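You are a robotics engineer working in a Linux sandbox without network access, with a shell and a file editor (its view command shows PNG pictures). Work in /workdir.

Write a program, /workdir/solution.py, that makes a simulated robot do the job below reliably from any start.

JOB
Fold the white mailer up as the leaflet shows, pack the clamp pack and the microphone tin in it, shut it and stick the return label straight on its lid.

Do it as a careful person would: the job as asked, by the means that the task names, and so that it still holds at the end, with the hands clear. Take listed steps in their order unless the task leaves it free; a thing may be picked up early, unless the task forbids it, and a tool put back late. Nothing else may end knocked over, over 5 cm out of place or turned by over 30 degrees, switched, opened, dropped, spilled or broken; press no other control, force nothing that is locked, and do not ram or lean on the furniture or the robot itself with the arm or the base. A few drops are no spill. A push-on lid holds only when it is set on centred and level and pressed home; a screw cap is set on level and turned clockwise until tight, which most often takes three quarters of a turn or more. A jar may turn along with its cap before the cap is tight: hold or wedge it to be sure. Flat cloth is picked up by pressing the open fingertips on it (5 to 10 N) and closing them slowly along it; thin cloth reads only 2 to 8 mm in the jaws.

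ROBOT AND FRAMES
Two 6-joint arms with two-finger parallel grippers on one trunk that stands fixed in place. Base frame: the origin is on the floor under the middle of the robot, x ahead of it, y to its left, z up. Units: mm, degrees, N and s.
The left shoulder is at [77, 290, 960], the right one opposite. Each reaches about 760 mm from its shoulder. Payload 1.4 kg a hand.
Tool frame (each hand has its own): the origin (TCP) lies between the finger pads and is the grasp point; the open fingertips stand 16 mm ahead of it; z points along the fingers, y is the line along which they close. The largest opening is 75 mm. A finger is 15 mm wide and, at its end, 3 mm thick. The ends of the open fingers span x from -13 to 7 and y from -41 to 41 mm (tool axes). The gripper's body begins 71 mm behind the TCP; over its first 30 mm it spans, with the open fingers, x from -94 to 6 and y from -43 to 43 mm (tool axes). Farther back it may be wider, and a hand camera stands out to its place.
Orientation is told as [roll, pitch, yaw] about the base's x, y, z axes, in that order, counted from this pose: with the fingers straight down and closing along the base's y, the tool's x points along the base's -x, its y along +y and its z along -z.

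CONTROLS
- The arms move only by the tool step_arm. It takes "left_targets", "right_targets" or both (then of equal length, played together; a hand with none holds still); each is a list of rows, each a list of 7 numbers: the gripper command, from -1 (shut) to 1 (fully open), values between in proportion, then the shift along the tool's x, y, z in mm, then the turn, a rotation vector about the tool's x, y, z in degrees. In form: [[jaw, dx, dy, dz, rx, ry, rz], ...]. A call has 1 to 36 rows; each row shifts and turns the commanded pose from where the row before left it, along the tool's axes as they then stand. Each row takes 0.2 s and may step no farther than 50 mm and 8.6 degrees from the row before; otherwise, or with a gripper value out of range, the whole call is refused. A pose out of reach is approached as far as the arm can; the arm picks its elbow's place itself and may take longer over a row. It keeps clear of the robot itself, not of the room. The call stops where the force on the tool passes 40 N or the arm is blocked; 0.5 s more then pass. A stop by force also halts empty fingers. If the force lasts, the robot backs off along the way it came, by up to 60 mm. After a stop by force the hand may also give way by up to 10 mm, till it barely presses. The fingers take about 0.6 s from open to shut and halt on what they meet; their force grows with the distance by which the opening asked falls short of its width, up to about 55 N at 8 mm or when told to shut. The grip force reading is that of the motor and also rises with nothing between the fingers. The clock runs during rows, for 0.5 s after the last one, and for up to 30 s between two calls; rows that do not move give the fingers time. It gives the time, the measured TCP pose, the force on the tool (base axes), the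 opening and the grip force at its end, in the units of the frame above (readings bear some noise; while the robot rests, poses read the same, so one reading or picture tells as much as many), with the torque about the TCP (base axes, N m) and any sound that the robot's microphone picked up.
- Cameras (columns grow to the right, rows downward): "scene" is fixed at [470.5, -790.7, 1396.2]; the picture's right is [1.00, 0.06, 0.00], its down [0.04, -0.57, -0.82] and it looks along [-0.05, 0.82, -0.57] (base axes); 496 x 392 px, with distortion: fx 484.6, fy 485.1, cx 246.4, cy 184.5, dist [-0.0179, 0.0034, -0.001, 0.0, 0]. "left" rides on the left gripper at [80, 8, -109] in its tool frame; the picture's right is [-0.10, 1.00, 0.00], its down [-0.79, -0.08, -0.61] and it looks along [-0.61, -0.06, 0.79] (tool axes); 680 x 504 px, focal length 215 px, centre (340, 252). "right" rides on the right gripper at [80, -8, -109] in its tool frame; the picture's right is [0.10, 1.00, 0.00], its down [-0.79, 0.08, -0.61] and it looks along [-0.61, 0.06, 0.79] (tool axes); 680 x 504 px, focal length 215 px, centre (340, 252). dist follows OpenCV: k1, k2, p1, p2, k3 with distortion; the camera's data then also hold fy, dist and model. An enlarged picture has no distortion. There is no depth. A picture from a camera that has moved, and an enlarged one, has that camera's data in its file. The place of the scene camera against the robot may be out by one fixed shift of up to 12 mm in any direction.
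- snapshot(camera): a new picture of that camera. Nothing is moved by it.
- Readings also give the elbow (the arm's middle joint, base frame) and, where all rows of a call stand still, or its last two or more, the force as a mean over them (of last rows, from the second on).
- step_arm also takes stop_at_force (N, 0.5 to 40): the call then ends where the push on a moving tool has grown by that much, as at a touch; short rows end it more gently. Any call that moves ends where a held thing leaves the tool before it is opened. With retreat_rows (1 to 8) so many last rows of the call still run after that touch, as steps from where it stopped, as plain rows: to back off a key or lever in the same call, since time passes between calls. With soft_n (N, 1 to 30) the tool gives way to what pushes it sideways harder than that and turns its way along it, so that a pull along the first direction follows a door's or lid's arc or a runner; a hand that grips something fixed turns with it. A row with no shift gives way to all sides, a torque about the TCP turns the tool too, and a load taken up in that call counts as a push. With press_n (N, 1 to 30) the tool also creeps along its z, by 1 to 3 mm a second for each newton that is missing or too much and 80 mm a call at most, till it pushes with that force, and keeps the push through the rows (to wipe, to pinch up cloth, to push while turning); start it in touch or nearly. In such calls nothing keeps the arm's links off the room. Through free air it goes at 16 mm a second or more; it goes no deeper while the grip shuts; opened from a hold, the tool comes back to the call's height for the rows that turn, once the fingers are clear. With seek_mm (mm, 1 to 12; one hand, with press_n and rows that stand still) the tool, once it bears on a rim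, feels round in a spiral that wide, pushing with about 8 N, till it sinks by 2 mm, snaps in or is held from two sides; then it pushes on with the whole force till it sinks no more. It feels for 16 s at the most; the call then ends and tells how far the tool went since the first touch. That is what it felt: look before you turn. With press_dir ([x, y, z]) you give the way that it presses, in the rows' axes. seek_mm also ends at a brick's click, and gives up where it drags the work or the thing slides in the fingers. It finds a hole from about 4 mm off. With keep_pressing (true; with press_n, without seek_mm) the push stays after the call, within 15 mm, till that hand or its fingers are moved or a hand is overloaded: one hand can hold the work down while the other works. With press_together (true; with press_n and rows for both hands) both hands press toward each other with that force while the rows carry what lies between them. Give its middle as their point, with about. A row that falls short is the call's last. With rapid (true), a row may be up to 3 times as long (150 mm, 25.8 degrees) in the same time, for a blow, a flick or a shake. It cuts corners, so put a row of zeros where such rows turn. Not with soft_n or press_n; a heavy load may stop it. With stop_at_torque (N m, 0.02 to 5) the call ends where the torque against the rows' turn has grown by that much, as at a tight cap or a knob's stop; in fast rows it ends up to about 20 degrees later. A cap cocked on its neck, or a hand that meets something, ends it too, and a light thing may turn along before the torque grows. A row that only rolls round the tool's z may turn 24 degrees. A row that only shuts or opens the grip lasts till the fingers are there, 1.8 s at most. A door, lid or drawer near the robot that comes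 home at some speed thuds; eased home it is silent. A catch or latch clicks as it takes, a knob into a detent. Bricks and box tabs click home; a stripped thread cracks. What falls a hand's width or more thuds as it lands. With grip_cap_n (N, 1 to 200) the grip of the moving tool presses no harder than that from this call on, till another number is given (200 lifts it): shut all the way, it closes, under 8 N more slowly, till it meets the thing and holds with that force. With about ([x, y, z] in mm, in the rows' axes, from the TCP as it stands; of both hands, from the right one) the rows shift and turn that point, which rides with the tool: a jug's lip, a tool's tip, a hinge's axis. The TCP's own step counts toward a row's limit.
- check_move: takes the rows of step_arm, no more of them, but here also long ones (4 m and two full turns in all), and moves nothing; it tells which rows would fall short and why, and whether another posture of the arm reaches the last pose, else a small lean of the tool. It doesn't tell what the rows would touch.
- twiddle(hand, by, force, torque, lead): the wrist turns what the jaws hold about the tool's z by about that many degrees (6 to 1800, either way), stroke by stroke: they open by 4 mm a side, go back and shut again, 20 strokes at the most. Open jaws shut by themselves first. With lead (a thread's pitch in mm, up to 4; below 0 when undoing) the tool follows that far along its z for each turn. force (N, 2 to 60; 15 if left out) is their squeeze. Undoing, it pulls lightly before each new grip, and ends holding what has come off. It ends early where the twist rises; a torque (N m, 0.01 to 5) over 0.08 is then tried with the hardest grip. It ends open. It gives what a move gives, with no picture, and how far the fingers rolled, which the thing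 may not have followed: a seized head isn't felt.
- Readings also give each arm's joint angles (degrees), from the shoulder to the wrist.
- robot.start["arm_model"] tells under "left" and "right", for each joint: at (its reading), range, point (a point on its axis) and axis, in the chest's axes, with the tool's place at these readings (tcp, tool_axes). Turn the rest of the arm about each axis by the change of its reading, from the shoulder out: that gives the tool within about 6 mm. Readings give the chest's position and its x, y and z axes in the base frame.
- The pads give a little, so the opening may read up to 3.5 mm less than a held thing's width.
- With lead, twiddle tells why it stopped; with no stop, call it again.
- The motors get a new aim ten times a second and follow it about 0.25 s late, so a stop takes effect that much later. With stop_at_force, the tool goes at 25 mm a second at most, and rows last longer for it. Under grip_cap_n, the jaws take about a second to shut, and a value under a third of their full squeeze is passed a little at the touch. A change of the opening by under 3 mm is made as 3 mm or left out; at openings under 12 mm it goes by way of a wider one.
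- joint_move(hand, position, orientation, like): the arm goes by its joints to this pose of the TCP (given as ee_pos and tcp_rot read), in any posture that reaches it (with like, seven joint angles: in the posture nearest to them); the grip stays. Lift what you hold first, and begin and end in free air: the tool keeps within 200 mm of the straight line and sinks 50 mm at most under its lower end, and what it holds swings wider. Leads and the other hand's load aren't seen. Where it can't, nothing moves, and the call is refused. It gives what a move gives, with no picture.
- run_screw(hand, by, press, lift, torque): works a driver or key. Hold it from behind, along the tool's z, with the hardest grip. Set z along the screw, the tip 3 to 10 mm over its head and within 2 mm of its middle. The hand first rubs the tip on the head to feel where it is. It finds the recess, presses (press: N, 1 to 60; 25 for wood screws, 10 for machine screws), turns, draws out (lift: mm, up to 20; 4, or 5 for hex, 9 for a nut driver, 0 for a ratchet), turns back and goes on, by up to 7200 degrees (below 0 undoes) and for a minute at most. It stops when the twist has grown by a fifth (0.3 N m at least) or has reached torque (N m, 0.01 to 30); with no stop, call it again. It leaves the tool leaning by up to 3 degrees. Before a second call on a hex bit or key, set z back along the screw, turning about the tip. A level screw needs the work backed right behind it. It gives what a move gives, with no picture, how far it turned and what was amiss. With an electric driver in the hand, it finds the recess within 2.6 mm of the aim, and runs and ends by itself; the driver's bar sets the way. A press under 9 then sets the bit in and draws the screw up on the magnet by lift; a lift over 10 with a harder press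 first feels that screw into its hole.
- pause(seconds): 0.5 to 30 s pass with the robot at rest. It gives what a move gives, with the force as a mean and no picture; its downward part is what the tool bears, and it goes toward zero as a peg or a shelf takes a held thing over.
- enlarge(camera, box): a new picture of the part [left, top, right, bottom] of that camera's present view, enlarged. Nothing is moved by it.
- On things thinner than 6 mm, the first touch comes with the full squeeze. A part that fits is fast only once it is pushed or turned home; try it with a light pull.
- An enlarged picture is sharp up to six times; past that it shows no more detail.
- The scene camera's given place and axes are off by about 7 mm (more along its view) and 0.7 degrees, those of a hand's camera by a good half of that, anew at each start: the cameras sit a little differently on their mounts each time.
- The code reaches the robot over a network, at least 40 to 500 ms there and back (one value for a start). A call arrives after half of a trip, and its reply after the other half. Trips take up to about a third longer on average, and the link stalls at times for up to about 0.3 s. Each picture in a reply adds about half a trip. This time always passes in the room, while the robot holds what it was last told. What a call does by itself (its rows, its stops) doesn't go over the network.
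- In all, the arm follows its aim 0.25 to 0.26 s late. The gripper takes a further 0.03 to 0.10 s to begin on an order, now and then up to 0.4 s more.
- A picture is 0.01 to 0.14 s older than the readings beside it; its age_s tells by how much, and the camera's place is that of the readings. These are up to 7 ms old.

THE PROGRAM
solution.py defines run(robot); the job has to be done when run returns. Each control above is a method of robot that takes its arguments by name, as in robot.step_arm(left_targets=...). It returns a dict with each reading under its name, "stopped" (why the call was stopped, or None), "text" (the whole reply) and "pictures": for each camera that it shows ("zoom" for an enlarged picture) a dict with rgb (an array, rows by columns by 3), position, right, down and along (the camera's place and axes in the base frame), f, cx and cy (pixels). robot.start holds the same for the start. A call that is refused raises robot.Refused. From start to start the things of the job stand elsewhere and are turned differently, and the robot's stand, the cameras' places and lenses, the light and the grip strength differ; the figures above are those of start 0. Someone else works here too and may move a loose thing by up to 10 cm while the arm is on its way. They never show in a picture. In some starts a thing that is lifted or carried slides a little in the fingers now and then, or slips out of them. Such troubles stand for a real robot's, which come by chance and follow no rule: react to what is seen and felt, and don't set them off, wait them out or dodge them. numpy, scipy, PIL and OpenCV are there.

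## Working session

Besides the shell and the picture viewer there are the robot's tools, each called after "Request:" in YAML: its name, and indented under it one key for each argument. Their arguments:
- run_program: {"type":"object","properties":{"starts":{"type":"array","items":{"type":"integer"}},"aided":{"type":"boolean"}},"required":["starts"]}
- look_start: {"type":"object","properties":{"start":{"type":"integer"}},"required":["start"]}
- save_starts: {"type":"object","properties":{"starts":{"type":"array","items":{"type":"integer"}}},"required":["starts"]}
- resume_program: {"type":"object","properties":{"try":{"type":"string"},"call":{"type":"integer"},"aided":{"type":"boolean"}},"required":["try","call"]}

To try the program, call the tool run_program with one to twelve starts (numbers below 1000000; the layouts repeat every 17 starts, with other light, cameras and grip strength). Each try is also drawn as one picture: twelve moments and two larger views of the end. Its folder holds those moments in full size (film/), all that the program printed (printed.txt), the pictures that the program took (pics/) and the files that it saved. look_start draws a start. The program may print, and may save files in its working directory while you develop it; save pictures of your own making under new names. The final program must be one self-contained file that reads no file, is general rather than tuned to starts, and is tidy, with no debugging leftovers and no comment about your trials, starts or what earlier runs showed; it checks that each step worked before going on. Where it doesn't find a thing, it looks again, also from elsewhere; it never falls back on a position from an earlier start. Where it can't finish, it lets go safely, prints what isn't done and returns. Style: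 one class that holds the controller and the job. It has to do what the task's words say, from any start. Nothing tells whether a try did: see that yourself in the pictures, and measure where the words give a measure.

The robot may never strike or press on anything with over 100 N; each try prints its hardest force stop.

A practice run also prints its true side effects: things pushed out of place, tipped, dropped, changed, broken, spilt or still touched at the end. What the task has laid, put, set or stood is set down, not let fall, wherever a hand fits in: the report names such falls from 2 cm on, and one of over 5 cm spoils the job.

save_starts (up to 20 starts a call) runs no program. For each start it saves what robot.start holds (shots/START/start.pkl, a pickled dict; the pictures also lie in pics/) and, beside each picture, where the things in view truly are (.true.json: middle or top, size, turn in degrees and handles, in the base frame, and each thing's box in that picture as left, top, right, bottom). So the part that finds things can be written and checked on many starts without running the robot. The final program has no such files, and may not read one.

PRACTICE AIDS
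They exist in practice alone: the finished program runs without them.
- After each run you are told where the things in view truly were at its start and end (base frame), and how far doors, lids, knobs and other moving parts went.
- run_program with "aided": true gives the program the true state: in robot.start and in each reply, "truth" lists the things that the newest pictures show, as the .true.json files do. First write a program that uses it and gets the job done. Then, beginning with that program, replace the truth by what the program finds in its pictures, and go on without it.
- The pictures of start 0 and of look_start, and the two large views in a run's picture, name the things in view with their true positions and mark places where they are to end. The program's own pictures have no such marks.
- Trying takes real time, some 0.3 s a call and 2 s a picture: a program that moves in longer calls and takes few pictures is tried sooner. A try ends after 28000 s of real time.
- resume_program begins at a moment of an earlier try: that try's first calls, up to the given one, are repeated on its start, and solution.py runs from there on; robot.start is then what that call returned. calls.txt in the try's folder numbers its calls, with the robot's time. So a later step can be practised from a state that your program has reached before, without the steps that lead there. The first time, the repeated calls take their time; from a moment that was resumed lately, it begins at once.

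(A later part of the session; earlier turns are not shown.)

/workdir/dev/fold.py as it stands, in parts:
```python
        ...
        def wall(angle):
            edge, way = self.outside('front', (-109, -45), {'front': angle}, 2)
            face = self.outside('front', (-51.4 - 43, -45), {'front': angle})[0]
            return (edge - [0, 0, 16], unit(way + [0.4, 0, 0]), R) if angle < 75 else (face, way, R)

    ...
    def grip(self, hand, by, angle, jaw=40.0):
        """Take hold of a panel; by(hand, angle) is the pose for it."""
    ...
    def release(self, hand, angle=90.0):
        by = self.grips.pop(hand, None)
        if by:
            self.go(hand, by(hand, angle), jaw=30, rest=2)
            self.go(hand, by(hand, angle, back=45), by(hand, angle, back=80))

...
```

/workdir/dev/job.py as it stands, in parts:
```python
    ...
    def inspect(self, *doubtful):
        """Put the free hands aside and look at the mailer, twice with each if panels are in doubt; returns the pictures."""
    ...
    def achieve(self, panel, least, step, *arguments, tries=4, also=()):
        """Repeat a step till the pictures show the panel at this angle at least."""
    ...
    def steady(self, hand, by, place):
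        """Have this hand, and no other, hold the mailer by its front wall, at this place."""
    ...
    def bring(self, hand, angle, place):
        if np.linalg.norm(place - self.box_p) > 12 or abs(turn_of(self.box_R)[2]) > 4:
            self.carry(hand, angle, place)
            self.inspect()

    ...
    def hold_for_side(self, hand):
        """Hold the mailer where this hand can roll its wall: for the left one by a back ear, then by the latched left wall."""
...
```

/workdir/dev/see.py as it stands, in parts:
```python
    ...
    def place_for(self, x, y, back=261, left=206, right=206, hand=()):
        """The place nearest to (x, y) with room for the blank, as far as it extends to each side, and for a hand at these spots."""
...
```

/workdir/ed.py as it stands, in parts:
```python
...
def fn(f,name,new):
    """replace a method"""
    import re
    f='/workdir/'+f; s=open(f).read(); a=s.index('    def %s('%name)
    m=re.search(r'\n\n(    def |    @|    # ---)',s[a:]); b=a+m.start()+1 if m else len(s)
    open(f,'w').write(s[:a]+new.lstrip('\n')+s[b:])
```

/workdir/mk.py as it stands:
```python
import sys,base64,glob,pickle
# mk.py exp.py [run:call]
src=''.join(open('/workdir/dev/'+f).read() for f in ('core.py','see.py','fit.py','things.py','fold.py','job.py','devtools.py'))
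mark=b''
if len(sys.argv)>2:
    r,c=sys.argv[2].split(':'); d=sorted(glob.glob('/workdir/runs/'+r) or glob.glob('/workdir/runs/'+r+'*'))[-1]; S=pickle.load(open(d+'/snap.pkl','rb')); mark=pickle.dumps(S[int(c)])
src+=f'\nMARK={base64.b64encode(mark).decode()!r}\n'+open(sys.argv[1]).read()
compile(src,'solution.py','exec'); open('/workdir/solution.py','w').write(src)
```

```bash
cd /workdir && cat dev/things.py dev/devtools.py dev/all.py sumr.py; cat dry.py
```

```text
    # ---------------------------------------------------------------- the things and the label

    def match(self, picture, name, origin, extent, cell, yaws, axes=np.eye(3)):
        """Find a thing's outline on a plane, within `extent` of its origin; returns the score, the middle and the turn."""
        outline, tint = THINGS[name]
        size = int((np.linalg.norm(outline, axis=1).max() + 10) / cell)
        steps = cell * np.arange(-size - extent // cell, size + extent // cell + 1)
        grid = origin + steps[:, None, None] * axes[:, 0] + steps[:, None] * axes[:, 1]
        rgb = self.sample(self.tones(picture)[0], self.project(picture, grid))

        def directions(image):
            along, across = np.gradient(cv2.GaussianBlur(image, (0, 0), 0.8), axis=(0, 1))
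            return (along + 1j * across) ** 2

        slope = np.nan_to_num(directions(np.log(rgb + 0.1)))
        slope = slope.sum(2) / (np.abs(slope).sum(2) + 0.003)
        features = np.nan_to_num(np.dstack([slope.real, slope.imag, np.clip(rgb @ tint, 0, 1)])).astype(np.float32)
        best = (-1.0, origin, 0.0)
        for yaw in yaws:
            inside = self.stencil(outline @ turn(z=yaw)[:2, :2].T / cell, size)
            around = cv2.dilate(inside, np.ones((2 * int(4 / cell) + 1,) * 2)) - inside
            rim = directions(inside) / np.abs(directions(inside)).sum()
            pattern = np.dstack([rim.real, rim.imag, inside / inside.sum() - 0.7 * around / around.sum()]).astype(np.float32)
            scores = cv2.matchTemplate(features, pattern, cv2.TM_CCORR) / 2
            if scores.max() > best[0]:
                best = scores.max(), grid[size:, size:][np.unravel_index(scores.argmax(), scores.shape)], yaw
        return best

    def find(self, hand, name, top):
        """Look for a thing from above, from one place after another; returns the middle of its top, its turn and the picture."""
        for x, y, lean in ((400, 310, 20), (490, 310, 32), (310, 330, 8), (430, 420, 22), (420, 235, 26)):
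            self.go(hand, (np.array([x, SIDE[hand] * y, top + 135]), turn(y=-lean) @ DOWN), jaw=0, rest=1)
            picture = self.look(hand)
            score, p, yaw = self.match(picture, name, np.array([440, SIDE[hand] * 260, top]), 290, 2, range(0, 180, 4))
            self.log('   find', name, '%.2f' % score, p, yaw)
            if score > 0.6:
                return p, yaw, picture
        raise RuntimeError('the %s is not to be seen' % name)

    def refind(self, hand, name, p, yaw):
        """The place of a thing, and by how much its turn was misjudged, from a hand that is about to take it."""
        score, near, turned = self.match(self.look_at(hand, p, 75), name, p, 20, 1, yaw + np.arange(-10, 11))
        self.log('   refind', '%.2f' % score, near - p, turned - yaw)
        if score < 0.5 or np.linalg.norm(near - p) > 15:
            raise RuntimeError('the %s has been moved' % name)
        return near, turned - yaw

    def find_label(self, hand):
        """The middle of the label and its turn, counted along it toward the feeder, which is cooler in colour than the table."""
        p, yaw, picture = self.find(hand, 'return label', LABEL_TOP)
        patch = np.stack(np.meshgrid(np.linspace(65, 95, 5), np.linspace(-40, 40, 9), 0), -1)[:, :, 0]

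        def warmth(angle):
            rgb = np.nan_to_num(self.sample(self.tones(picture)[0], self.project(picture, p + patch @ turn(z=angle).T)))
            return np.mean((rgb[..., 0] - rgb[..., 2]) / (rgb[..., 0] + rgb[..., 2] + 0.05))

        self.log('   warmth', warmth(yaw), warmth(yaw - 180))
        return p, min((yaw, yaw - 180), key=warmth)

    def is_packed(self, name, pictures):
        score, p, _ = max((self.match(picture, name, self.at(0, 0, 20), 60, 1.5, range(0, 180, 6)) for picture in pictures),
                          key=lambda found: found[0])
        self.log('   packed', name, '%.2f' % score, self.local(p))
        return score > 0.42 and (np.abs(self.local(p)[:2]) < (35, 60)).all()

import pickle, base64, zlib, time
np.set_printoptions(precision=1, suppress=True, linewidth=200)
SHORT={'front':'F','back':'B','lid':'lid','flap':'flap','left front ear':'LFe','right front ear':'RFe','left back ear':'LBe','right back ear':'RBe','left outer':'Lo','right outer':'Ro','left top':'Lt','right top':'Rt','left inner':'Li','right inner':'Ri','left wing':'Lw','right wing':'Rw'}
HIST=[]; SEES=[]; MATCHES=[]; SNAP={}; PICS=[]; LINES=[]
def plain(k): return k.replace('white mailer ','').replace(' wall top',' top').replace(' wall','').replace('tuck ','').replace('lid wing','wing')
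class Dev(MailerJob):
    quality=0
    def __init__(s, robot):
        s.ncall=0; s.tag=''; s.known={}
        class W:
            def __getattr__(w, n):
                a=getattr(robot,n)
                if n in ('start','Refused'): return a
                def f(**k):
                    s.ncall+=1; r=a(**k)
                    if r.get('truth') is not None: s.truth=r['truth']
                    for line in r['text'].split('\n'):
                        if n!='check_move' and any(x in line for x in ('sound','heard','click','stopped','reach','thud')): s.log('   !',s.ncall,line[:130])
                    return r
                return f
        st=dict(robot.start)
        if 'arm_model' not in st or 'left' not in st.get('pictures',{}) or st['time']>0:
            s.robot=W(); s.state=st; s.truth=st.get('truth'); return
        super().__init__(W()); s.truth=st.get('truth')
    def log(s,*a): LINES.append(' '.join(str(x) for x in a))
    def on_look(s, camera, picture, reply):
        pic={k:v for k,v in picture.items() if k!='rgb'}; pic['jpg']=cv2.imencode('.jpg',picture['rgb'][...,::-1],[cv2.IMWRITE_JPEG_QUALITY,96,cv2.IMWRITE_JPEG_SAMPLING_FACTOR,cv2.IMWRITE_JPEG_SAMPLING_FACTOR_444])[1]
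        import sys as _s; f=_s._getframe(); names=[]
        while f: names.append(f.f_code.co_name); f=f.f_back
        s.tag=' '.join([n for n in names if n not in ('on_look','look','look_at','view','<listcomp>','<genexpr>')][:2][::-1])
        PICS.append(dict(tag=s.tag,call=s.ncall,cam=camera,pic=pic,truth=reply.get('truth'),box=(s.box_p,s.box_R),tips={h:s.tip(h) for h in HANDS},jaw={h:s.state[h+'_grip_width'] for h in HANDS},q={h:s.joints(h) for h in HANDS},ang=dict(s.angle),gauge=getattr(s,'gauge',None),grips=list(s.grips)))
    def move(s,*a,**k):
        try: super().move(*a,**k)
        finally:
            s.snap(); HIST.append(dict(call=s.ncall,r=None,cmd=dict(s.command),goal=dict(s.goal),state={k:v for k,v in s.state.items() if k not in ('pictures','truth')}))
    def T(s): return {plain(t['name']):t for t in s.truth or []}
    def ang(s):
        T=s.T(); o=' '.join(f"{v}={T[k]['now']:.0f}" for k,v in SHORT.items() if k in T and abs(T[k]['now'])>0.6)
        if 'white mailer' in T: c,y,t=s.true_box(); c=s.local(c); o+=f" |box {c[0]:.0f},{c[1]:.0f},{c[2]:.0f} y{(y-turn_of(s.box_R)[2]+90)%180-90:.0f} t{t}"
        return o
    def say(s, tag, *hands):
        o=f'{s.ncall:3d} {tag}'
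        for h in hands:
            f=lambda a,d=0:','.join(f'{x:.{d}f}' for x in a); t=s.local(s.tip(h)[0])
            o+=f" {h[0].upper()}({f(t)}) d({f(s.local(s.goal[h][0])-t)}) r({f(s.box_R.T@turn_of(s.goal[h][1]@s.tip(h)[1].T))}) F({f(s.box_R.T@s.force(h))}) w{s.state[h+'_grip_width']:.0f}"
        if tag[0]=='>': o+=f' @{s.box_p[0]:.0f},{s.box_p[1]:.0f},{turn_of(s.box_R)[2]:.0f}'
        s.log(o,s.ang()); s.snap()
    def zoom(s, P, half, cam='scene'): return s.look_at(cam,P,half) if cam!='scene' else s.look('scene')
    def gauged(s,p): g=getattr(s,'gauge',(0,A(0,0,0))); return turn(z=g[0])@np.array(p,float)+g[1]
    def true_box(s):
        m=s.T()['white mailer']; return s.gauged(m['centre']),m['yaw']+90+getattr(s,'gauge',(0,))[0],m['tilt']
    def calibrate(s):
        super().calibrate(); T={}
        for p in PICS[-3:]: T.update({t['name']:t for t in p['truth'] or []})
        if 'white mailer' in T:
            m=T['white mailer']; d=(turn_of(s.box_R)[2]-m['yaw']-90+90)%180-90; s.gauge=(d,np.r_[(s.box_p-turn(z=d)@np.array(m['centre']))[:2],0]); s.log('gauge %.1f'%d,s.box_p[:2]-m['centre'][:2])
        s.roomz=zlib.compress(np.clip(s.room,-99,99).astype(np.int8).tobytes()); s.snap()
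    def gather(s,n):
        T={}
        for p in PICS[-n:]: T.update({plain(t['name']):t for t in p['truth'] or []})
        s.truth=list(T.values()) or s.truth
    def see(s,pictures,*doubtful,play=180):
        n=len(pictures); SEES.append(dict(pics=list(range(len(PICS)-n,len(PICS))),doubt=doubtful,play=play,box=(s.box_p,s.box_R),ang=dict(s.angle))); s.gather(n); p0=s.box_p
        try: super().see(pictures,*doubtful,play=play)
        finally:
            T=s.T(); e=''
            if 'white mailer' in T: c,y,t=s.true_box(); c=s.local(c); e=f"err {c[0]:.0f},{c[1]:.0f},{(y-turn_of(s.box_R)[2]+90)%180-90:.0f}"
            s.log(f"{s.ncall:3d}   see q{s.quality:.2f} moved {np.linalg.norm(s.box_p-p0):.0f} {e}",' '.join(f"{SHORT[k]}={s.angle[k]:.0f}"+(f"/{T[k]['now']:.0f}" if k in T else '') for k in doubtful)); s.snap()
    def match(s,picture,name,*a):
        r=super().match(picture,name,*a); k=[i for i,p in enumerate(PICS) if p['pic']['p'] is picture['p']]
        MATCHES.append((k[-1] if k else None,name,a,r)); t=k and {t['name']:t for t in PICS[k[-1]]['truth'] or []}.get(name)
        if t: s.log(f"{s.ncall:3d}   match {name} {r[0]:.2f} err",s.box_R.T@(r[1]-s.gauged(t['centre'])),'true yaw %.0f tilt %.0f'%(t['yaw']+s.gauge[0]-turn_of(s.box_R)[2],t['tilt']))
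        return r
    def force(s,h): return np.array(s.state[h+'_ft_force'])
    def snap(s):
        d={k:v for k,v in s.__dict__.items() if k not in ('robot','state','truth','views','room','roomz','rim','carries')}
        d['grips']={h:getattr(b,'__name__','by_ear') for h,b in s.grips.items()}
        d['state']={k:v for k,v in s.state.items() if k not in ('pictures','truth','arm_model')}
        SNAP[s.ncall]=(zlib.compress(pickle.dumps(d)),getattr(s,'roomz',None))
    def restore(s,mark):
        d,s.roomz=mark; s.__dict__.update(pickle.loads(zlib.decompress(d))); s.views=[]; s.rim=s.blank_edges(); s.carries=np.array([[s.hangs_on(b,a) for b in PANELS] for a in PANELS])
        s.grips={h:getattr(s,b) for h,b in s.grips.items()}
        if s.roomz: s.room=np.frombuffer(zlib.decompress(s.roomz),np.int8).reshape(MAP.shape[:2]).astype(float)
def run(robot):
    s=Dev(robot)
    try:
        if MARK: s.restore(pickle.loads(base64.b64decode(MARK)))
        experiment(s)
    except Exception as e:
        import traceback; s.log('ERR',e,[f'{f.name}:{f.lineno}' for f in traceback.extract_tb(e.__traceback__)][2:])
    finally:
        pickle.dump((PICS,s.white,SEES,MATCHES),open('log.pkl','wb')); pickle.dump(SNAP,open('snap.pkl','wb')); pickle.dump((HIST,s.arm),open('hist.pkl','wb')); open('lines.txt','w').write('\n'.join(LINES)+'\n')
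def sd(a): return np.sin(np.radians(a))
def cd(a): return np.cos(np.radians(a))
A=lambda *a: np.array(a,float)
def experiment(s):
    s.work()
import sys,glob,re
# sumr.py RUN : one compact report per start
for d in sorted(glob.glob('/workdir/runs/'+sys.argv[1]+'*'),key=lambda d:int(d.split('start')[-1])):
    try: L=open(d+'/lines.txt').read().split('\n')
    except Exception as e: print(d,'no log'); continue
    k=int(d.split('start')[-1]); out=[]; seq=[]; q=[]
    for l in L:
        m=re.match(r'\s*(\d+) > ([a-z ]+)@',l)
        if m: seq.append(''.join(w[0] for w in m.group(2).split()).upper() if ' ' in m.group(2).strip() else m.group(2).strip()); continue
        m=re.search(r'(\d+)   see q([\d.]+) moved (\d+) err (-?\d+),(-?\d+),(-?\d+)(.*)',l)
        if m:
            q.append(float(m.group(2))); bad=[x for x in re.findall(r'(\w+)=(-?\d+)/(-?\d+)',m.group(7)) if abs(int(x[1])-int(x[2]))>8]
            if max(abs(int(m.group(4))),abs(int(m.group(5))))>5 or abs(int(m.group(6)))>3 or bad: out.append(l.strip()[:110])
        elif re.search('trouble|STOP|ERR|thud|crack',l): out.append(re.sub(r' [LR]\(.*','',l.strip()).replace('out of reach, approached as far as the arm can','short').replace('; the commanded pose is now the measured one','')[:170])
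        elif re.search('on lid|packed|held|dodge',l) and '!' not in l: out.append(l.strip()[:90])
    print(f'== {k} (layout {k%17})',' '.join(seq),'| minq %.2f'%min(q or [0]),'| last call',([re.match(r'\s*(\d+) ',l).group(1) for l in L if re.match(r'\s*(\d+) ',l)] or ['?'])[-1])
    for o in out: print('   ',o)
# dry.py layout[,layout] [lim] [exp.py]: run the job on a perfect fake robot, report clearances per call
import sys,types,traceback
exec(open('/workdir/dev/plan.py').read())
src=''.join(open('/workdir/dev/'+f).read() for f in ('core.py','see.py','fit.py','things.py','fold.py','job.py','devtools.py'))+'\nMARK=""\n'+open(sys.argv[3] if len(sys.argv)>3 else '/workdir/dev/all.py').read()
G={}; exec(src,G); ROOMS=pickle.load(open('/workdir/tmp/rooms.pkl','rb'))
def short(a): return {v:a[k] for k,v in G['SHORT'].items()}
class Dry(G['MailerJob']):
    lim=float(sys.argv[2]) if len(sys.argv)>2 else 4
    def __init__(d,k):
        d.q={}; d.ncall=0; d.out={}; d.k=k
        super().__init__(Rb); d.state=dict(d.state); d.room,d.T,d.box_p,d.box_R=ROOMS[k]; d.obst=[]
        t=d.T['return label']; M=turn(z=(t['yaw']+180)%180-90); d.lab=(A(*t['centre']),M); d.obst.append(('feeder',d.lab[0]+M@A(41,0,-38),M,A(60,59,37.5)))
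        a,b=[A(*d.T[n]['centre']) for n in ('clamp pack','microphone tin')]; M=turn(z=np.degrees(np.arctan2(*(a-b)[1::-1])))
        d.obst+=[('tray',(a+b)/2-A(0,0,8),M,A(100,55,4)),('pack',a,M,A(22,28,8.5)),('tin',b,M,A(23,23,8.5))]
        for h in HANDS: d.goal[h]=d.full(d.park(h)); d.q[h]=ik(h,*d.park(h))[0]
        d.cur={h:(*d.tip(h),0) for h in HANDS}
    def joints(d,h): return d.q[h] if h in d.q else super().joints(h)
    def tip(d,h): return d.goal[h][:2] if hasattr(d,'goal') else super().tip(h)
    def body(d,P,r): return min((boxd([P[:,0]-165,np.abs(P[:,2]-875)-15,np.abs(P[:,1])-420])-r)[:-16].min(),(boxd([np.hypot(P[:,0]-60,np.abs(P[:,1])-300)-55,np.abs(P[:,2]-950)-70])-r)[:-22].min())
    def hindrance(d,h,poses):
        T=d.track(h,poses,40,8); q=d.joints(h)
        for p,R,j in T or []:
            q=d.solve(h,p,R,q)[0]
            if d.body(*hand_pts(s,h,p+R@TIP,R,j,q)[:2])<8: return 'body'
        return 'out of reach' if T is None else ''
    def move(d,left=None,right=None,jaw=None,step=30.,swing=7.,rest=0,**o):
        st=[f for f in traceback.extract_stack()[1:-1] if f.name not in('go','experiment','achieve','settle','attempt')]; where=' '.join(f.name for f in st[-2:])+f':{st[-1].lineno}'
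        d.ncall+=1; d.jaw.update(jaw or {}); paths={h:d.off_body(h,p) for h,p in zip(HANDS,(left,right)) if p}; T={h:d.track(h,p,step,swing) for h,p in paths.items()}; w={}
        for h in T:
            if T[h] is None: w[h[0]+'UNREACH']=-[k for k in range(len(paths[h])) if d.track(h,paths[h][:k+1],step,swing) is None][0]; T[h]=[]; d.q[h]=ik(h,*paths[h][-1][:2])[0]
        s.box_p,s.box_R=d.box_p,d.box_R; n=max([len(t) for t in T.values()]+[0])
        X=card(short(d.angle)); names=np.concatenate([[n]*len(x) for n,x in X.items()]); Xw=np.concatenate(list(X.values()))
        for k in range(n):
            for h in T:
                if T[h]:
                    p,R,j=T[h][min(k,len(T[h])-1)]; d.q[h]=d.solve(h,p,R,d.joints(h))[0]; d.cur[h]=(p+R@TIP,R,j)
            for h in T if (n-1-k)%2==0 else []:
                o_=G['OTHER'][h]; P,r,dep=hand_pts(s,h,*d.cur[h],d.joints(h)); f,b,_=hand_sdf(s,o_,*d.goal[o_][:2],d.jaw[o_],d.joints(o_),P) if o_ not in T else hand_sdf(s,o_,*d.cur[o_],d.joints(o_),P)
                c=[('arm',(np.minimum(f,b)-r).min()-(0 if 'label' in where or 'lid' in where else 18)),('board',d.body(P,r)-4),('joint',d.margin(h,d.joints(h))+1)]
                c+=[(nm,(boxd((np.abs((P-c0)@M)-hs).T)-r).min()) for nm,c0,M,hs in d.obst if not any(x in where for x in ('pick','take_label','put_in','set_down'))]
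                if st[-1].name in ('aside','over_flap','stick_label','take_label','show_label','pick','find') or 'back=' in (st[-1].line or ''):
                    f,b,_=hand_sdf(s,h,*d.cur[h],d.joints(h),Xw); c.append((':'+names[np.minimum(f+4,b).argmin()],np.minimum(f+4,b).min()))
                for nm,v in c: w[h[0]+nm]=min(w.get(h[0]+nm,999),v)
        for h in paths:
            d.goal[h]=d.full(paths[h][-1]); d.jaw[h]=d.cur[h][2]; d.cur[h]=(*d.goal[h][:2],d.jaw[h])
        for h in HANDS: d.state[h+'_grip_width']=getattr(d,'w',51)
        for k,v in w.items():
            if v<d.lim: OUT.setdefault((where,k),{}).setdefault(d.k,[]).append(v)
    def say(d,*a):
        if 'trouble' in a[0] or 'STOP' in a[0]: print(d.k,a[0])
        if a[0]=='squeezed': d.clicks+=1
    def log(d,*a):
        if 'dodge' in a[0] or 'target' in a[0]: print(d.k,traceback.extract_stack()[-6].name,*a)
    def see(d,*a,**k):
        if 'flap' in a: d.angle['flap']=max(d.angle['flap'],45)
    def view(d,*a): return {}
    def look(d,*a): return {}
    look_at=look
    def calibrate(d):
        for h in HANDS: d.go(h,d.park(h))
    locate_blank=calibrate
    def steer(d,target): super().steer(target); d.box_p,d.box_R=target,np.eye(3)
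    def match(d,pic,n,origin,*a):
        if len(a)>3: return 1,origin,0
        t=d.T[n]; return 1,A(*t['centre'][:2],origin[2]),(t['yaw'] if n!='return label' else (t['yaw']+180)%180-90)
    def refind(d,h,n,p,yaw):
        d.w=48 if 'tin' in n else 40 if abs((d.goal[h][1][:,1]@turn(z=yaw)[:,0]))<0.5 else 56; print(d.k,'grip 56') if d.w==56 and 'pack' in n else 0; return p,0
    def is_packed(d,*a): return True
    def find_label(d,h): return d.find(h,'return label',815.5)[:2]
    def label_on_lid(d): d.inspect('lid'); return A(0,0,0),0
OUT={}
for k in (range(17) if sys.argv[1]=='all' else eval('['+sys.argv[1]+']')):
    d=Dry(k)
    try: G['experiment'](d)
    except Exception as e: print(k,'ERR',e,[f'{f.name}:{f.lineno}' for f in traceback.extract_tb(e.__traceback__)][2:])
for (where,k),v in OUT.items(): print(where,k,' '.join(f'{n}:{min(x):.0f}' for n,x in v.items()) if len(v)<7 else f'x{len(v)} {min(map(min,v.values())):.0f}..{max(map(min,v.values())):.0f}')
```

```bash
cd /workdir && cat ed.py && python3 - <<'E'
from ed import *
fn('dev/job.py','hold_for_side','''    def hold_for_side(self, hand):
        """Hold the mailer where this hand can roll its wall: for the left one by a back ear, then by the latched left wall."""
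        if hand == 'left':
            if self.grips.get('right') != self.by_ear:
                self.achieve('back', 72, self.raise_back)
            self.bring('right', 85, self.place_for(390, -8, back=100, left=220))
            return
        place = self.place_for(384, 35, back=100, left=100)
        if self.grips.get('left') != self.by_side:
            if self.box_p[0] < 365:
                if 'right' not in self.grips:
                    self.steady('right', self.by_front, place)
                self.bring('right', 89, place)
            self.grip('left', self.by_side, 90, 30)
        if 'right' in self.grips:
            self.release('right')
            self.inspect()
        self.bring('left', 90, place)
''')
E
python3 dry.py 10,16 4; python3 mk.py dev/all.py
```

```text
def sub(f,a,b,n=1):
    f='/workdir/'+f; s=open(f).read(); assert s.count(a)==n,(f,a,s.count(a)); open(f,'w').write(s.replace(a,b))
def fn(f,name,new):
    """replace a method"""
    import re
    f='/workdir/'+f; s=open(f).read(); a=s.index('    def %s('%name)
    m=re.search(r'\n\n(    def |    @|    # ---)',s[a:]); b=a+m.start()+1 if m else len(s)
    open(f,'w').write(s[:a]+new.lstrip('\n')+s[b:])
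10 <module> target [333. -17. 740.] from [249.  96. 740.] -14.999999999999998
10 attempt    dodge left 3
10 <module> target [333. -17. 740.] from [333. -17. 740.] 0.0
10 attempt    dodge right 6
10 front_ear    dodge right 3
10 front_ear    dodge left 3
10 attempt    dodge left 15
10 attempt    dodge left 18
10 attempt    dodge left 12
10 attempt    dodge left 6
16 <module> target [324. -14. 740.] from [272.   2. 740.] 23.0
16 <module> target [324. -14. 740.] from [324. -14. 740.] 0.0
16 prise_front    dodge right 3
16 prise_front    dodge right 3
16 attempt    dodge right 9
16 attempt    dodge right 3
16 front_ear    dodge right 6
16 front_ear    dodge left 6
raise_front sweep:856 rarm 10:-4 16:-4
fold_up raise_front:961 rarm 10:-9 16:-9
fold_up raise_front:965 rarm 10:-7 16:-7
raise_front lift:877 larm 10:-8 16:-8
front_ear fold_ear:1043 rarm 10:-8 16:-12
fold_ear sweep:856 rarm 10:3 16:1
front_ear fold_ear:1043 larm 10:-7 16:-11
fold_ear sweep:856 larm 10:4 16:1
back_ear crease_ear:1062 larm 10:1 16:1
back_ear crease_ear:1057 rfeeder 10:3
back_ear crease_ear:1058 rfeeder 10:-2 16:2
back_ear crease_ear:1062 rarm 10:1 16:1
back_ear fold_ear:1043 rfeeder 10:-2
fold_ear sweep:856 rfeeder 10:2
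close_side roll_side:1130 rarm 10:3 16:3
crease_flap over_flap:1597 l:Lo 10:2 16:2
crease_flap crease:1172 rarm 10:-2 16:-2
crease_flap crease:1174 rarm 10:-2 16:-2
shut over_flap:1597 l:Lo 10:2 16:2
stick_label take_label:1330 rjoint 10:3
stick_label take_label:1334 rjoint 10:3
stick_label take_label:1338 rjoint 10:4
label stick_label:1378 l:lid 10:2 16:2
label stick_label:1378 l:B 10:-1 16:-1
fold_up raise_front:956 rarm 16:1
back_ear crease_ear:1056 rfeeder 16:3
```

Request:
run_program:
  starts: [119,121,123,126,129]
  aided: true

```text
start 119: the program ran to its end; ended at 897 s after 566 calls; force stops 0; side effects: ml box on the floor; picture: runs/083_start119/film.png
truly, at the start (base frame, mm): white mailer middle [432.0, -7.0, 741.0], turned -121.0 degrees; clamp pack middle [454.0, 276.0, 752.0], turned -25.0 degrees; white mailer inside top [435.0, -9.0, 743.0], turned -121.0 degrees; microphone tin middle [500.0, 360.0, 752.0], turned -29.0 degrees; return label middle [460.0, -315.0, 815.0], turned -101.0 degrees; white mailer right wall top middle [358.0, -130.0, 741.0], turned to -0.0 degrees (shut 90.0, open 0.0); white mailer right inner wall middle [342.0, -156.0, 741.0], turned to -0.0 degrees (shut 90.0, open 0.0); white mailer right outer wall middle [374.0, -103.0, 741.0], turned to -0.0 degrees (shut 90.0, open 0.0); white mailer right front ear middle [312.0, -54.0, 741.0], turned to -0.0 degrees (shut 90.0, open 0.0); white mailer left front ear middle [417.0, 122.0, 741.0], turned to -0.0 degrees (shut 90.0, open 0.0); white mailer right back ear middle [446.0, -135.0, 741.0], turned to 0.0 degrees (shut 90.0, open 0.0); white mailer front wall middle [364.0, 35.0, 741.0], turned to 0.0 degrees (shut 90.0, open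 0.0); loan tray middle [477.0, 318.0, 744.0], turned -29.0 degrees; white mailer back wall middle [501.0, -48.0, 741.0], turned to -0.0 degrees (shut 90.0, open 0.0); white mailer left wall top middle [506.0, 117.0, 741.0], turned to -0.0 degrees (shut 90.0, open 0.0); white mailer left outer wall middle [490.0, 89.0, 741.0], turned to -0.0 degrees (shut 90.0, open 0.0)
truly, at the end (base frame, mm): white mailer middle [310.0, -33.0, 53.0], turned -57.0 degrees; clamp pack middle [390.0, -27.0, 11.0], turned -113.0 degrees; white mailer inside top [311.0, -33.0, 49.0], turned -57.0 degrees; microphone tin middle [338.0, -54.0, 27.0], turned 172.0 degrees; return label middle [460.0, -315.0, 815.0], turned -101.0 degrees; label feeder middle [500.0, -323.0, 777.0], turned -101.0 degrees; loan tray middle [477.0, 318.0, 744.0], turned -29.0 degrees
truly, parts that move: white mailer right wall top turns from 90 (shut) to 0 (open) degrees: -0 at the start, -0 to 99.4 on the way, 82.4 at the end; white mailer right inner wall turns from 90 (shut) to 0 (open) degrees: -0 at the start, -0 to 99.1 on the way, 96.8 at the end; white mailer right outer wall turns from 90 (shut) to 0 (open) degrees: -0 at the start, -0 to 90.5 on the way, 89.6 at the end; white mailer right front ear turns from 90 (shut) to 0 (open) degrees: -0 at the start, -78.9 to 172 on the way, 89.4 at the end; white mailer left front ear turns from 90 (shut) to 0 (open) degrees: -0 at the start, -78.9 to 172 on the way, 89.4 at the end; white mailer right back ear turns from 90 (shut) to 0 (open) degrees: 0 at the start, 0 to 171.9 on the way, 89.4 at the end; white mailer front wall turns from 90 (shut) to 0 (open) degrees: 0 at the start, 0 to 161.5 on the way, 90 at the end; white mailer back wall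 turns from 90 (shut) to 0 (open) degrees: -0 at the start, -0.1 to 91.3 on the way, 89.9 at the end
trouble: the mailer does not look as it should
Stopped: the mailer does not look as it should. Not done: shut the mailer, stick the label on.

start 121: the program ran to its end; ended at 1107 s after 710 calls; force stops 3, the hardest at 40 N; side effects: none; picture: runs/083_start121/film.png
truly, at the start (base frame, mm): white mailer middle [449.0, 70.0, 741.0], turned -39.0 degrees; clamp pack middle [466.0, 389.0, 752.0], turned 70.0 degrees; white mailer inside top [451.0, 73.0, 743.0], turned -39.0 degrees; microphone tin middle [379.0, 428.0, 752.0], turned 66.0 degrees; return label middle [463.0, -249.0, 815.0], turned -74.0 degrees; white mailer left front ear middle [320.0, 73.0, 741.0], turned to -0.0 degrees (shut 90.0, open 0.0); white mailer front wall middle [398.0, 8.0, 741.0], turned to 0.0 degrees (shut 90.0, open 0.0); loan tray middle [422.0, 409.0, 744.0], turned 66.0 degrees; white mailer left inner wall middle [313.0, 180.0, 741.0], turned to -0.0 degrees (shut 90.0, open 0.0); white mailer right front ear middle [479.0, -56.0, 741.0], turned to -0.0 degrees (shut 90.0, open 0.0); white mailer left outer wall middle [362.0, 140.0, 741.0], turned to -0.0 degrees (shut 90.0, open 0.0); white mailer left back ear middle [419.0, 195.0, 741.0], turned to 0.0 degrees (shut 90.0, open 0.0); white mailer left wall top middle [337.0, 161.0, 741.0], turned to -0.0 degrees (shut 90.0, open 0.0); white mailer left lid wing middle [477.0, 252.0, 741.0], turned to 0.0 degrees (shut 90.0, open 0.0); white mailer right outer wall middle [536.0, -1.0, 741.0], turned to -0.0 degrees (shut 90.0, open 0.0); label feeder middle [502.0, -238.0, 777.0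], turned -74.0 degrees
truly, at the end (base frame, mm): white mailer middle [386.0, 47.0, 741.0], turned -90.0 degrees; clamp pack middle [380.0, 13.0, 751.0], turned -3.0 degrees; white mailer inside top [390.0, 47.0, 743.0], turned -90.0 degrees; microphone tin middle [392.0, 74.0, 751.0], turned 43.0 degrees; return label middle [463.0, -249.0, 815.0], turned -74.0 degrees; white mailer left wall top middle [386.0, 127.0, 799.0], turned to 81.7 degrees (shut 90.0, open 0.0); loan tray middle [422.0, 409.0, 744.0], turned 66.0 degrees; white mailer left lid wing middle [382.0, 119.0, 796.0], turned to 90.6 degrees (shut 90.0, open 0.0); white mailer left front ear middle [356.0, 127.0, 769.0], turned to 89.4 degrees (shut 90.0, open 0.0); white mailer left outer wall middle [386.0, 131.0, 770.0], turned to 89.6 degrees (shut 90.0, open 0.0); white mailer left inner wall middle [386.0, 124.0, 772.0], turned to 97.5 degrees (shut 90.0, open 0.0); label feeder middle [502.0, -238.0, 777.0], turned -74.0 degrees; white mailer tuck flap middle [340.0, 47.0, 808.0], turned to 103.5 degrees (shut 90.0, open 0.0); white mailer lid middle [389.0, 47.0, 816.0], turned to 68.6 degrees (shut 90.0, open 0.0); white mailer front wall middle [334.0, 47.0, 770.0], turned to 89.2 degrees (shut 90.0, open 0.0); white mailer right wall top middle [386.0, -33.0, 799.0], turned to 81.3 degrees (shut 90.0, open 0.0)
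truly, parts that move: white mailer left front ear turns from 90 (shut) to 0 (open) degrees: -0 at the start, -77.9 to 172 on the way, 89.4 at the end; white mailer front wall turns from 90 (shut) to 0 (open) degrees: 0 at the start, 0 to 160.9 on the way, 89.2 at the end; white mailer left inner wall turns from 90 (shut) to 0 (open) degrees: -0 at the start, -0 to 100.5 on the way, 97.5 at the end; white mailer right front ear turns from 90 (shut) to 0 (open) degrees: -0 at the start, -77.9 to 172 on the way, 89.4 at the end; white mailer left outer wall turns from 90 (shut) to 0 (open) degrees: -0 at the start, -0 to 90.6 on the way, 89.6 at the end; white mailer left back ear turns from 90 (shut) to 0 (open) degrees: 0 at the start, 0 to 172 on the way, 89.5 at the end; white mailer left wall top turns from 90 (shut) to 0 (open) degrees: -0 at the start, -0 to 98.9 on the way, 81.7 at the end; white mailer left lid wing turns from 90 (shut) to 0 (open) degrees: 0 at the start, -0.7 to 172 on the way, 90.6 at the end
trouble: stopped in row 8 (right hand): the force on the tool passed its limit at 40 N (the readings are from after the stop); the commanded pose is now the measured one
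trouble: stopped in row 8 (right hand): the force on the tool passed its limit at 40 N (the readings are from after the stop); the commanded pose is now the measured one
trouble: stopped in row 8 (right hand): the force on the tool passed its limit at 40 N (the readings are from after the stop); the commanded pose is now the measured one
trouble: the mailer does not look as it should
trouble: the mailer does not look as it should
Stopped: the lid is not folded. Not done: shut the mailer, stick the label on.

start 123: the program ran to its end; ended at 866 s after 569 calls; force stops 2, the hardest at 44 N; side effects: none; picture: runs/083_start123/film.png
truly, at the start (base frame, mm): white mailer middle [419.0, -56.0, 741.0], turned -113.0 degrees; clamp pack middle [552.0, 277.0, 752.0], turned -140.0 degrees; white mailer inside top [423.0, -58.0, 743.0], turned -113.0 degrees; microphone tin middle [608.0, 199.0, 752.0], turned -144.0 degrees; return label middle [565.0, -445.0, 815.0], turned -76.0 degrees; white mailer right inner wall middle [350.0, -217.0, 741.0], turned to -0.0 degrees (shut 90.0, open 0.0); white mailer right wall top middle [362.0, -188.0, 741.0], turned to -0.0 degrees (shut 90.0, open 0.0); white mailer right outer wall middle [375.0, -159.0, 741.0], turned to -0.0 degrees (shut 90.0, open 0.0); white mailer right front ear middle [306.0, -119.0, 741.0], turned to -0.0 degrees (shut 90.0, open 0.0); white mailer right back ear middle [451.0, -181.0, 741.0], turned to 0.0 degrees (shut 90.0, open 0.0); white mailer front wall middle [346.0, -25.0, 741.0], turned to 0.0 degrees (shut 90.0, open 0.0); white mailer right lid wing middle [528.0, -204.0, 741.0], turned to 0.0 degrees (shut 90.0, open 0.0); white mailer back wall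 middle [493.0, -88.0, 741.0], turned to -0.0 degrees (shut 90.0, open 0.0); white mailer lid middle [564.0, -119.0, 741.0], turned to -0.0 degrees (shut 90.0, open 0.0); white mailer left front ear middle [387.0, 69.0, 741.0], turned to -0.0 degrees (shut 90.0, open 0.0); white mailer left outer wall middle [463.0, 47.0, 741.0], turned to -0.0 degrees (shut 90.0, open 0.0)
truly, at the end (base frame, mm): white mailer middle [380.0, 28.0, 741.0], turned -89.0 degrees; clamp pack middle [373.0, 11.0, 751.0], turned 173.0 degrees; white mailer inside top [384.0, 28.0, 743.0], turned -89.0 degrees; microphone tin middle [387.0, 55.0, 751.0], turned -139.0 degrees; return label middle [565.0, -445.0, 815.0], turned -76.0 degrees; white mailer left lid wing middle [419.0, 119.0, 848.0], turned to 23.9 degrees (shut 90.0, open 0.0); white mailer left wall top middle [379.0, 108.0, 799.0], turned to 82.6 degrees (shut 90.0, open 0.0); white mailer left outer wall middle [379.0, 111.0, 770.0], turned to 89.6 degrees (shut 90.0, open 0.0); white mailer left inner wall middle [379.0, 104.0, 772.0], turned to 96.6 degrees (shut 90.0, open 0.0); white mailer tuck flap middle [427.0, 28.0, 923.0], turned to 0.0 degrees (shut 90.0, open 0.0); white mailer right lid wing middle [431.0, -64.0, 849.0], turned to 1.2 degrees (shut 90.0, open 0.0); white mailer right wall top middle [382.0, -53.0, 799.0], turned to 82.9 degrees (shut 90.0, open 0.0); white mailer lid middle [430.0, 28.0, 848.0], turned to 1.4 degrees (shut 90.0, open 0.0); white mailer front wall middle [329.0, 27.0, 770.0], turned to 90.2 degrees (shut 90.0, open 0.0); white mailer right outer wall middle [382.0, -56.0, 770.0], turned to 89.6 degrees (shut 90.0, open 0.0); white mailer right inner wall middle [382.0,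 -49.0, 772.0], turned to 96.3 degrees (shut 90.0, open 0.0)
truly, parts that move: white mailer right inner wall turns from 90 (shut) to 0 (open) degrees: -0 at the start, -0 to 99.1 on the way, 96.3 at the end; white mailer right wall top turns from 90 (shut) to 0 (open) degrees: -0 at the start, -0 to 99.1 on the way, 82.9 at the end; white mailer right outer wall turns from 90 (shut) to 0 (open) degrees: -0 at the start, -0 to 90.4 on the way, 89.6 at the end; white mailer right front ear turns from 90 (shut) to 0 (open) degrees: -0 at the start, -77.9 to 172 on the way, 89.4 at the end; white mailer right back ear turns from 90 (shut) to 0 (open) degrees: 0 at the start, 0 to 171.4 on the way, 89.5 at the end; white mailer front wall turns from 90 (shut) to 0 (open) degrees: 0 at the start, 0 to 161.1 on the way, 90.2 at the end; white mailer right lid wing turns from 90 (shut) to 0 (open) degrees: 0 at the start, 0 to 1.3 on the way, 1.2 at the end; white mailer back wall turns from 90 (shut) to 0 (open) degrees: -0 at the start, -1.1 to 90.9 on the way, 90.6 at the end
trouble: stopped in row 2 (right hand): the force on the tool passed its limit at 40 N (the readings are from after the stop); the commanded pose is now the measured one
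trouble: stopped in row 2 (right hand): the force on the tool passed its limit at 44 N (the readings are from after the stop); the commanded pose is now the measured one
trouble: the mailer gave way instead of its crease
trouble: a pose is out of reach
Stopped: the left wing is not folded. Not done: shut the mailer, stick the label on.

start 126: the program ran to its end; ended at 935 s after 609 calls; force stops 0; side effects: none; picture: runs/083_start126/film.png
truly, at the start (base frame, mm): white mailer middle [364.0, 58.0, 741.0], turned -119.0 degrees; clamp pack middle [411.0, 339.0, 752.0], turned -88.0 degrees; white mailer inside top [368.0, 56.0, 743.0], turned -119.0 degrees; microphone tin middle [507.0, 335.0, 752.0], turned -92.0 degrees; return label middle [430.0, -322.0, 815.0], turned -88.0 degrees; white mailer right front ear middle [246.0, 7.0, 741.0], turned to -0.0 degrees (shut 90.0, open 0.0); white mailer right outer wall middle [310.0, -40.0, 741.0], turned to -0.0 degrees (shut 90.0, open 0.0); white mailer right wall top middle [295.0, -67.0, 741.0], turned to -0.0 degrees (shut 90.0, open 0.0); white mailer right inner wall middle [280.0, -94.0, 741.0], turned to -0.0 degrees (shut 90.0, open 0.0); white mailer left front ear middle [345.0, 186.0, 741.0], turned to -0.0 degrees (shut 90.0, open 0.0); white mailer front wall middle [295.0, 97.0, 741.0], turned to 0.0 degrees (shut 90.0, open 0.0); white mailer right back ear middle [383.0, -69.0, 741.0], turned to 0.0 degrees (shut 90.0, open 0.0); white mailer left outer wall middle [419.0, 156.0, 741.0], turned to -0.0 degrees (shut 90.0, open 0.0); white mailer left wall top middle [434.0, 184.0, 741.0], turned to -0.0 degrees (shut 90.0, open 0.0); white mailer left inner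 wall middle [449.0, 211.0, 741.0], turned to -0.0 degrees (shut 90.0, open 0.0); white mailer back wall middle [435.0, 19.0, 741.0], turned to -0.0 degrees (shut 90.0, open 0.0)
truly, at the end (base frame, mm): white mailer middle [377.0, 45.0, 741.0], turned -87.0 degrees; clamp pack middle [375.0, 19.0, 751.0], turned -92.0 degrees; microphone tin middle [377.0, 72.0, 751.0], turned -103.0 degrees; return label middle [373.0, 45.0, 798.0], turned -86.0 degrees; white mailer left wall top middle [372.0, 125.0, 799.0], turned to 82.6 degrees (shut 90.0, open 0.0); label feeder middle [471.0, -321.0, 777.0], turned -88.0 degrees; white mailer left front ear middle [343.0, 123.0, 769.0], turned to 89.4 degrees (shut 90.0, open 0.0); white mailer left outer wall middle [372.0, 128.0, 770.0], turned to 89.6 degrees (shut 90.0, open 0.0); white mailer left inner wall middle [372.0, 121.0, 772.0], turned to 96.6 degrees (shut 90.0, open 0.0); white mailer left lid wing middle [374.0, 117.0, 776.0], turned to 88.9 degrees (shut 90.0, open 0.0); loan tray middle [459.0, 337.0, 744.0], turned -92.0 degrees; white mailer lid middle [377.0, 45.0, 796.0], turned to 91.5 degrees (shut 90.0, open 0.0); white mailer front wall middle [325.0, 42.0, 770.0], turned to 89.3 degrees (shut 90.0, open 0.0); white mailer right wall top middle [381.0, -35.0, 799.0], turned to 81.5 degrees (shut 90.0, open 0.0); white mailer tuck flap middle [328.0, 42.0, 769.0], turned to 88.0 degrees (shut 90.0, open 0.0); white mailer right front ear middle [352.0, -37.0, 769.0], turned to 89.4 degrees (shut 90.0, open 0.0)
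truly, parts that move: white mailer right front ear turns from 90 (shut) to 0 (open) degrees: -0 at the start, -78.9 to 172 on the way, 89.4 at the end; white mailer right outer wall turns from 90 (shut) to 0 (open) degrees: -0 at the start, -0 to 90.5 on the way, 89.6 at the end; white mailer right wall top turns from 90 (shut) to 0 (open) degrees: -0 at the start, -0 to 99.3 on the way, 81.5 at the end; white mailer right inner wall turns from 90 (shut) to 0 (open) degrees: -0 at the start, -0 to 109.3 on the way, 97.7 at the end; white mailer left front ear turns from 90 (shut) to 0 (open) degrees: -0 at the start, -78.9 to 172 on the way, 89.4 at the end; white mailer front wall turns from 90 (shut) to 0 (open) degrees: 0 at the start, 0 to 161.5 on the way, 89.3 at the end; white mailer right back ear turns from 90 (shut) to 0 (open) degrees: 0 at the start, 0 to 170.7 on the way, 89.5 at the end; white mailer left outer wall turns from 90 (shut) to 0 (open) degrees: -0 at the start, -0 to 90.6 on the way, 89.6 at the end

start 129: the program ran to its end; ended at 888 s after 564 calls; force stops 0; side effects: none; picture: runs/083_start129/film.png
truly, at the start (base frame, mm): white mailer middle [249.0, 96.0, 741.0], turned -105.0 degrees; clamp pack middle [449.0, 230.0, 752.0], turned -3.0 degrees; white mailer inside top [253.0, 95.0, 743.0], turned -105.0 degrees; microphone tin middle [461.0, 325.0, 752.0], turned -7.0 degrees; return label middle [330.0, -317.0, 815.0], turned -68.0 degrees; white mailer right back ear middle [299.0, -23.0, 741.0], turned to 0.0 degrees (shut 90.0, open 0.0); white mailer right outer wall middle [221.0, -13.0, 741.0], turned to -0.0 degrees (shut 90.0, open 0.0); white mailer right wall top middle [213.0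, -43.0, 741.0], turned to -0.0 degrees (shut 90.0, open 0.0); white mailer right inner wall middle [205.0, -73.0, 741.0], turned to -0.0 degrees (shut 90.0, open 0.0); white mailer left inner wall middle [293.0, 265.0, 741.0], turned to -0.0 degrees (shut 90.0, open 0.0); loan tray middle [455.0, 277.0, 744.0], turned -7.0 degrees; white mailer right lid wing middle [379.0, -34.0, 741.0], turned to 0.0 degrees (shut 90.0, open 0.0); white mailer left wall top middle [285.0, 235.0, 741.0], turned to -0.0 degrees (shut 90.0, open 0.0); white mailer back wall middle [326.0, 76.0, 741.0], turned to -0.0 degrees (shut 90.0, open 0.0); white mailer left back ear middle [351.0, 175.0, 741.0], turned to 0.0 degrees (shut 90.0, open 0.0); white mailer right front ear middle [147.0, 17.0, 741.0], turned to -0.0 degrees (shut 90.0, open 0.0)
truly, at the end (base frame, mm): white mailer middle [380.0, 41.0, 741.0], turned -91.0 degrees; clamp pack middle [454.0, 232.0, 752.0], turned -2.0 degrees; white mailer inside top [384.0, 40.0, 743.0], turned -91.0 degrees; microphone tin middle [463.0, 327.0, 752.0], turned -5.0 degrees; return label middle [330.0, -317.0, 815.0], turned -68.0 degrees; label feeder middle [367.0, -302.0, 777.0], turned -68.0 degrees; white mailer left lid wing middle [436.0, 132.0, 849.0], turned to -1.4 degrees (shut 90.0, open 0.0); white mailer left wall top middle [381.0, 121.0, 799.0], turned to 81.6 degrees (shut 90.0, open 0.0); white mailer left front ear middle [353.0, 121.0, 768.0], turned to 89.5 degrees (shut 90.0, open 0.0); white mailer right inner wall middle [378.0, -91.0, 798.0], turned to 25.3 degrees (shut 90.0, open 0.0); loan tray middle [459.0, 280.0, 744.0], turned -5.0 degrees; white mailer left outer wall middle [381.0, 124.0, 770.0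], turned to 89.6 degrees (shut 90.0, open 0.0); white mailer left inner wall middle [381.0, 117.0, 772.0], turned to 97.6 degrees (shut 90.0, open 0.0); white mailer right wall top middle [378.0, -96.0, 768.0], turned to 53.3 degrees (shut 90.0, open 0.0); white mailer left back ear middle [411.0, 120.0, 769.0], turned to 89.5 degrees (shut 90.0, open 0.0); white mailer tuck flap middle [436.0, 40.0, 923.0], turned to -0.0 degrees (shut 90.0, open 0.0)
truly, parts that move: white mailer right back ear turns from 90 (shut) to 0 (open) degrees: 0 at the start, 0 to 171.2 on the way, 93.3 at the end; white mailer right outer wall turns from 90 (shut) to 0 (open) degrees: -0 at the start, -0 to 90.5 on the way, 23.4 at the end; white mailer right wall top turns from 90 (shut) to 0 (open) degrees: -0 at the start, -0 to 99.1 on the way, 53.3 at the end; white mailer right inner wall turns from 90 (shut) to 0 (open) degrees: -0 at the start, -0 to 55.1 on the way, 25.3 at the end; white mailer left inner wall turns from 90 (shut) to 0 (open) degrees: -0 at the start, -0 to 105.6 on the way, 97.6 at the end; white mailer right lid wing turns from 90 (shut) to 0 (open) degrees: 0 at the start, 0 to 1.3 on the way, 1.2 at the end; white mailer left wall top turns from 90 (shut) to 0 (open) degrees: -0 at the start, -0 to 98.9 on the way, 81.6 at the end; white mailer back wall turns from 90 (shut) to 0 (open) degrees: -0 at the start, -1 to 89.7 on the way, 89.5 at the end
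trouble: right hand out of reach, approached as far as the arm can: row 1 (row 1: the arm would meet the other arm; short by 7.0 mm and 3.0 degrees)
trouble: the side wall has not come up
trouble: the side wall has not come up
trouble: the side wall has not come up
Stopped: the right wall is not latched. Not done: fold the mailer up, pack the clamp pack, pack the microphone tin, shut the mailer, stick the label on.
```

```bash
cd /workdir && python3 sumr.py 083
```

```text
== 119 (layout 0) front front RFE LFE LBE LBE RBE RBE back LO RO LW LW RW RW flap | minq 0.14 | last call 556
    packed clamp pack 0.75 [ -7.2 -26.7  20. ]
    packed microphone tin 0.84 [-6.8 18.3 20. ]
    538 trouble in shut: the mailer does not look as it should
    ! 541 heard: thud, thud
    556 STOPPED the mailer does not look as it should  |box 39,-70,-687 y30 t90
== 121 (layout 2) front front RFE LFE LBE LBE RBE RBE RBE RBE RBE back LO RO LW LW RW RW flap lid lid lid | minq 0.04 | last call 704
    289 trouble in back_ear: stopped in row 8 (right hand): the force on the tool passed its limit at 40 N (the readings are from after the stop)
    308 trouble in back_ear: stopped in row 8 (right hand): the force on the tool passed its limit at 40 N (the readings are from after the stop)
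    327 trouble in back_ear: stopped in row 8 (right hand): the force on the tool passed its limit at 40 N (the readings are from after the stop)
    dodge left 6
    packed clamp pack 0.70 [-15.6 -22.1  20. ]
    packed microphone tin 0.86 [-2.6 18.1 20. ]
    609   see q0.05 moved 0 err -15,2,2 lid=20/6 flap=129/147
    609 trouble in shut: the mailer does not look as it should
    631 trouble in shut: the mailer does not look as it should
    704   see q0.33 moved 4 err 1,-3,-0 lid=69/69 flap=92/104
    704 STOPPED the lid is not folded F=89 lid=69 flap=104 LFe=89 RFe=89 LBe=90 RBe=90 Lo=90 Ro=90 Lt=82 Rt=81 Li=98 Ri=98 Lw=91 Rw=91 |box 1,-3,1 y-0 t0
== 123 (layout 4) front front RFE LFE LBE LBE RBE RBE back back LO RO LW LW LW LW LW LW | minq 0.14 | last call 563
    142 trouble in prise_front: stopped in row 2 (right hand): the force on the tool passed its limit at 40 N (the readings are from after the stop)
    174 trouble in raise_front: stopped in row 2 (right hand): the force on the tool passed its limit at 44 N (the readings are from after the stop)
    291 trouble in back_ear: the mailer gave way instead of its crease
    315 trouble in raise_back: a pose is out of reach
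    packed clamp pack 0.68 [ -4.8 -23.9  20. ]
    packed microphone tin 0.84 [ 4.6 22.5 20. ]
    487   see q0.16 moved 2 err 2,-6,-1 Lw=48
    515   see q0.16 moved 2 err 3,-8,-1 Lw=28
    529   see q0.15 moved 7 err 3,-13,-0 Lw=27
    543   see q0.14 moved 5 err 3,-13,-1 Lw=26
    563   see q0.18 moved 7 err 1,-8,-1 Lw=24
    563 STOPPED the left wing is not folded F=90 B=91 lid=2 LFe=90 RFe=90 RBe=90 Ro=90 Rt=83 Li=97 Ri=96 Rw=1 |box 1,-8,1 y-1 t0
== 126 (layout 7) front front RFE LFE LBE LBE RBE RBE back LO RO LW LW RW RW flap lid | minq 0.15 | last call 607
    packed clamp pack 0.75 [ -5.4 -17.7  20. ]
    packed microphone tin 0.67 [ 4.  17.8 20. ]
    held 0.40 -70 41.99999999999954 -2.999999999999986 0
    on lid 0.47 [ -7. -30.  59.] -4
    on lid 0.49 [ -7. -30.  59.] -3
== 129 (layout 10) front front front RFE LFE LBE LBE RBE RBE back LO RO RO RO RO RO RO | minq 0.19 | last call 557
    dodge right 3
    dodge left 12
    dodge left 9
    dodge left 9
    478 trouble in roll_side: right hand short: row 1 (row 1: the arm would meet the other arm; short by 7.0 mm and 3.0 degrees)
    484   see q0.24 moved 7 err 1,-2,-1 Ro=61 Rt=32/57 Ri=13/27
    490   see q0.24 moved 6 err -3,-6,-1 Ro=69/58
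    512   see q0.29 moved 3 err -1,-2,1 Ro=62/38
    512 trouble in roll_side: the side wall has not come up
    525 trouble in roll_side: the side wall has not come up
    531   see q0.24 moved 4 err 3,1,0 Ro=53 Rt=21/57 Ri=16/27
    540   see q0.28 moved 2 err -0,-2,0 Ro=59/38
    540 trouble in roll_side: the side wall has not come up
    546   see q0.20 moved 3 err 1,1,-0 Ro=101 Rt=124/57 Ri=94/27
    557   see q0.31 moved 1 err 2,1,-0 Ro=24 Rt=76 Ri=-3/25
    557 STOPPED the right wall is not latched F=91 B=90 lid=-1 LFe=90 LBe=90 Lo=90 Lt=82 Li=99 Ri=25 Lw=-1 Rw=1 |box 2,1,1 y-0 t0
```

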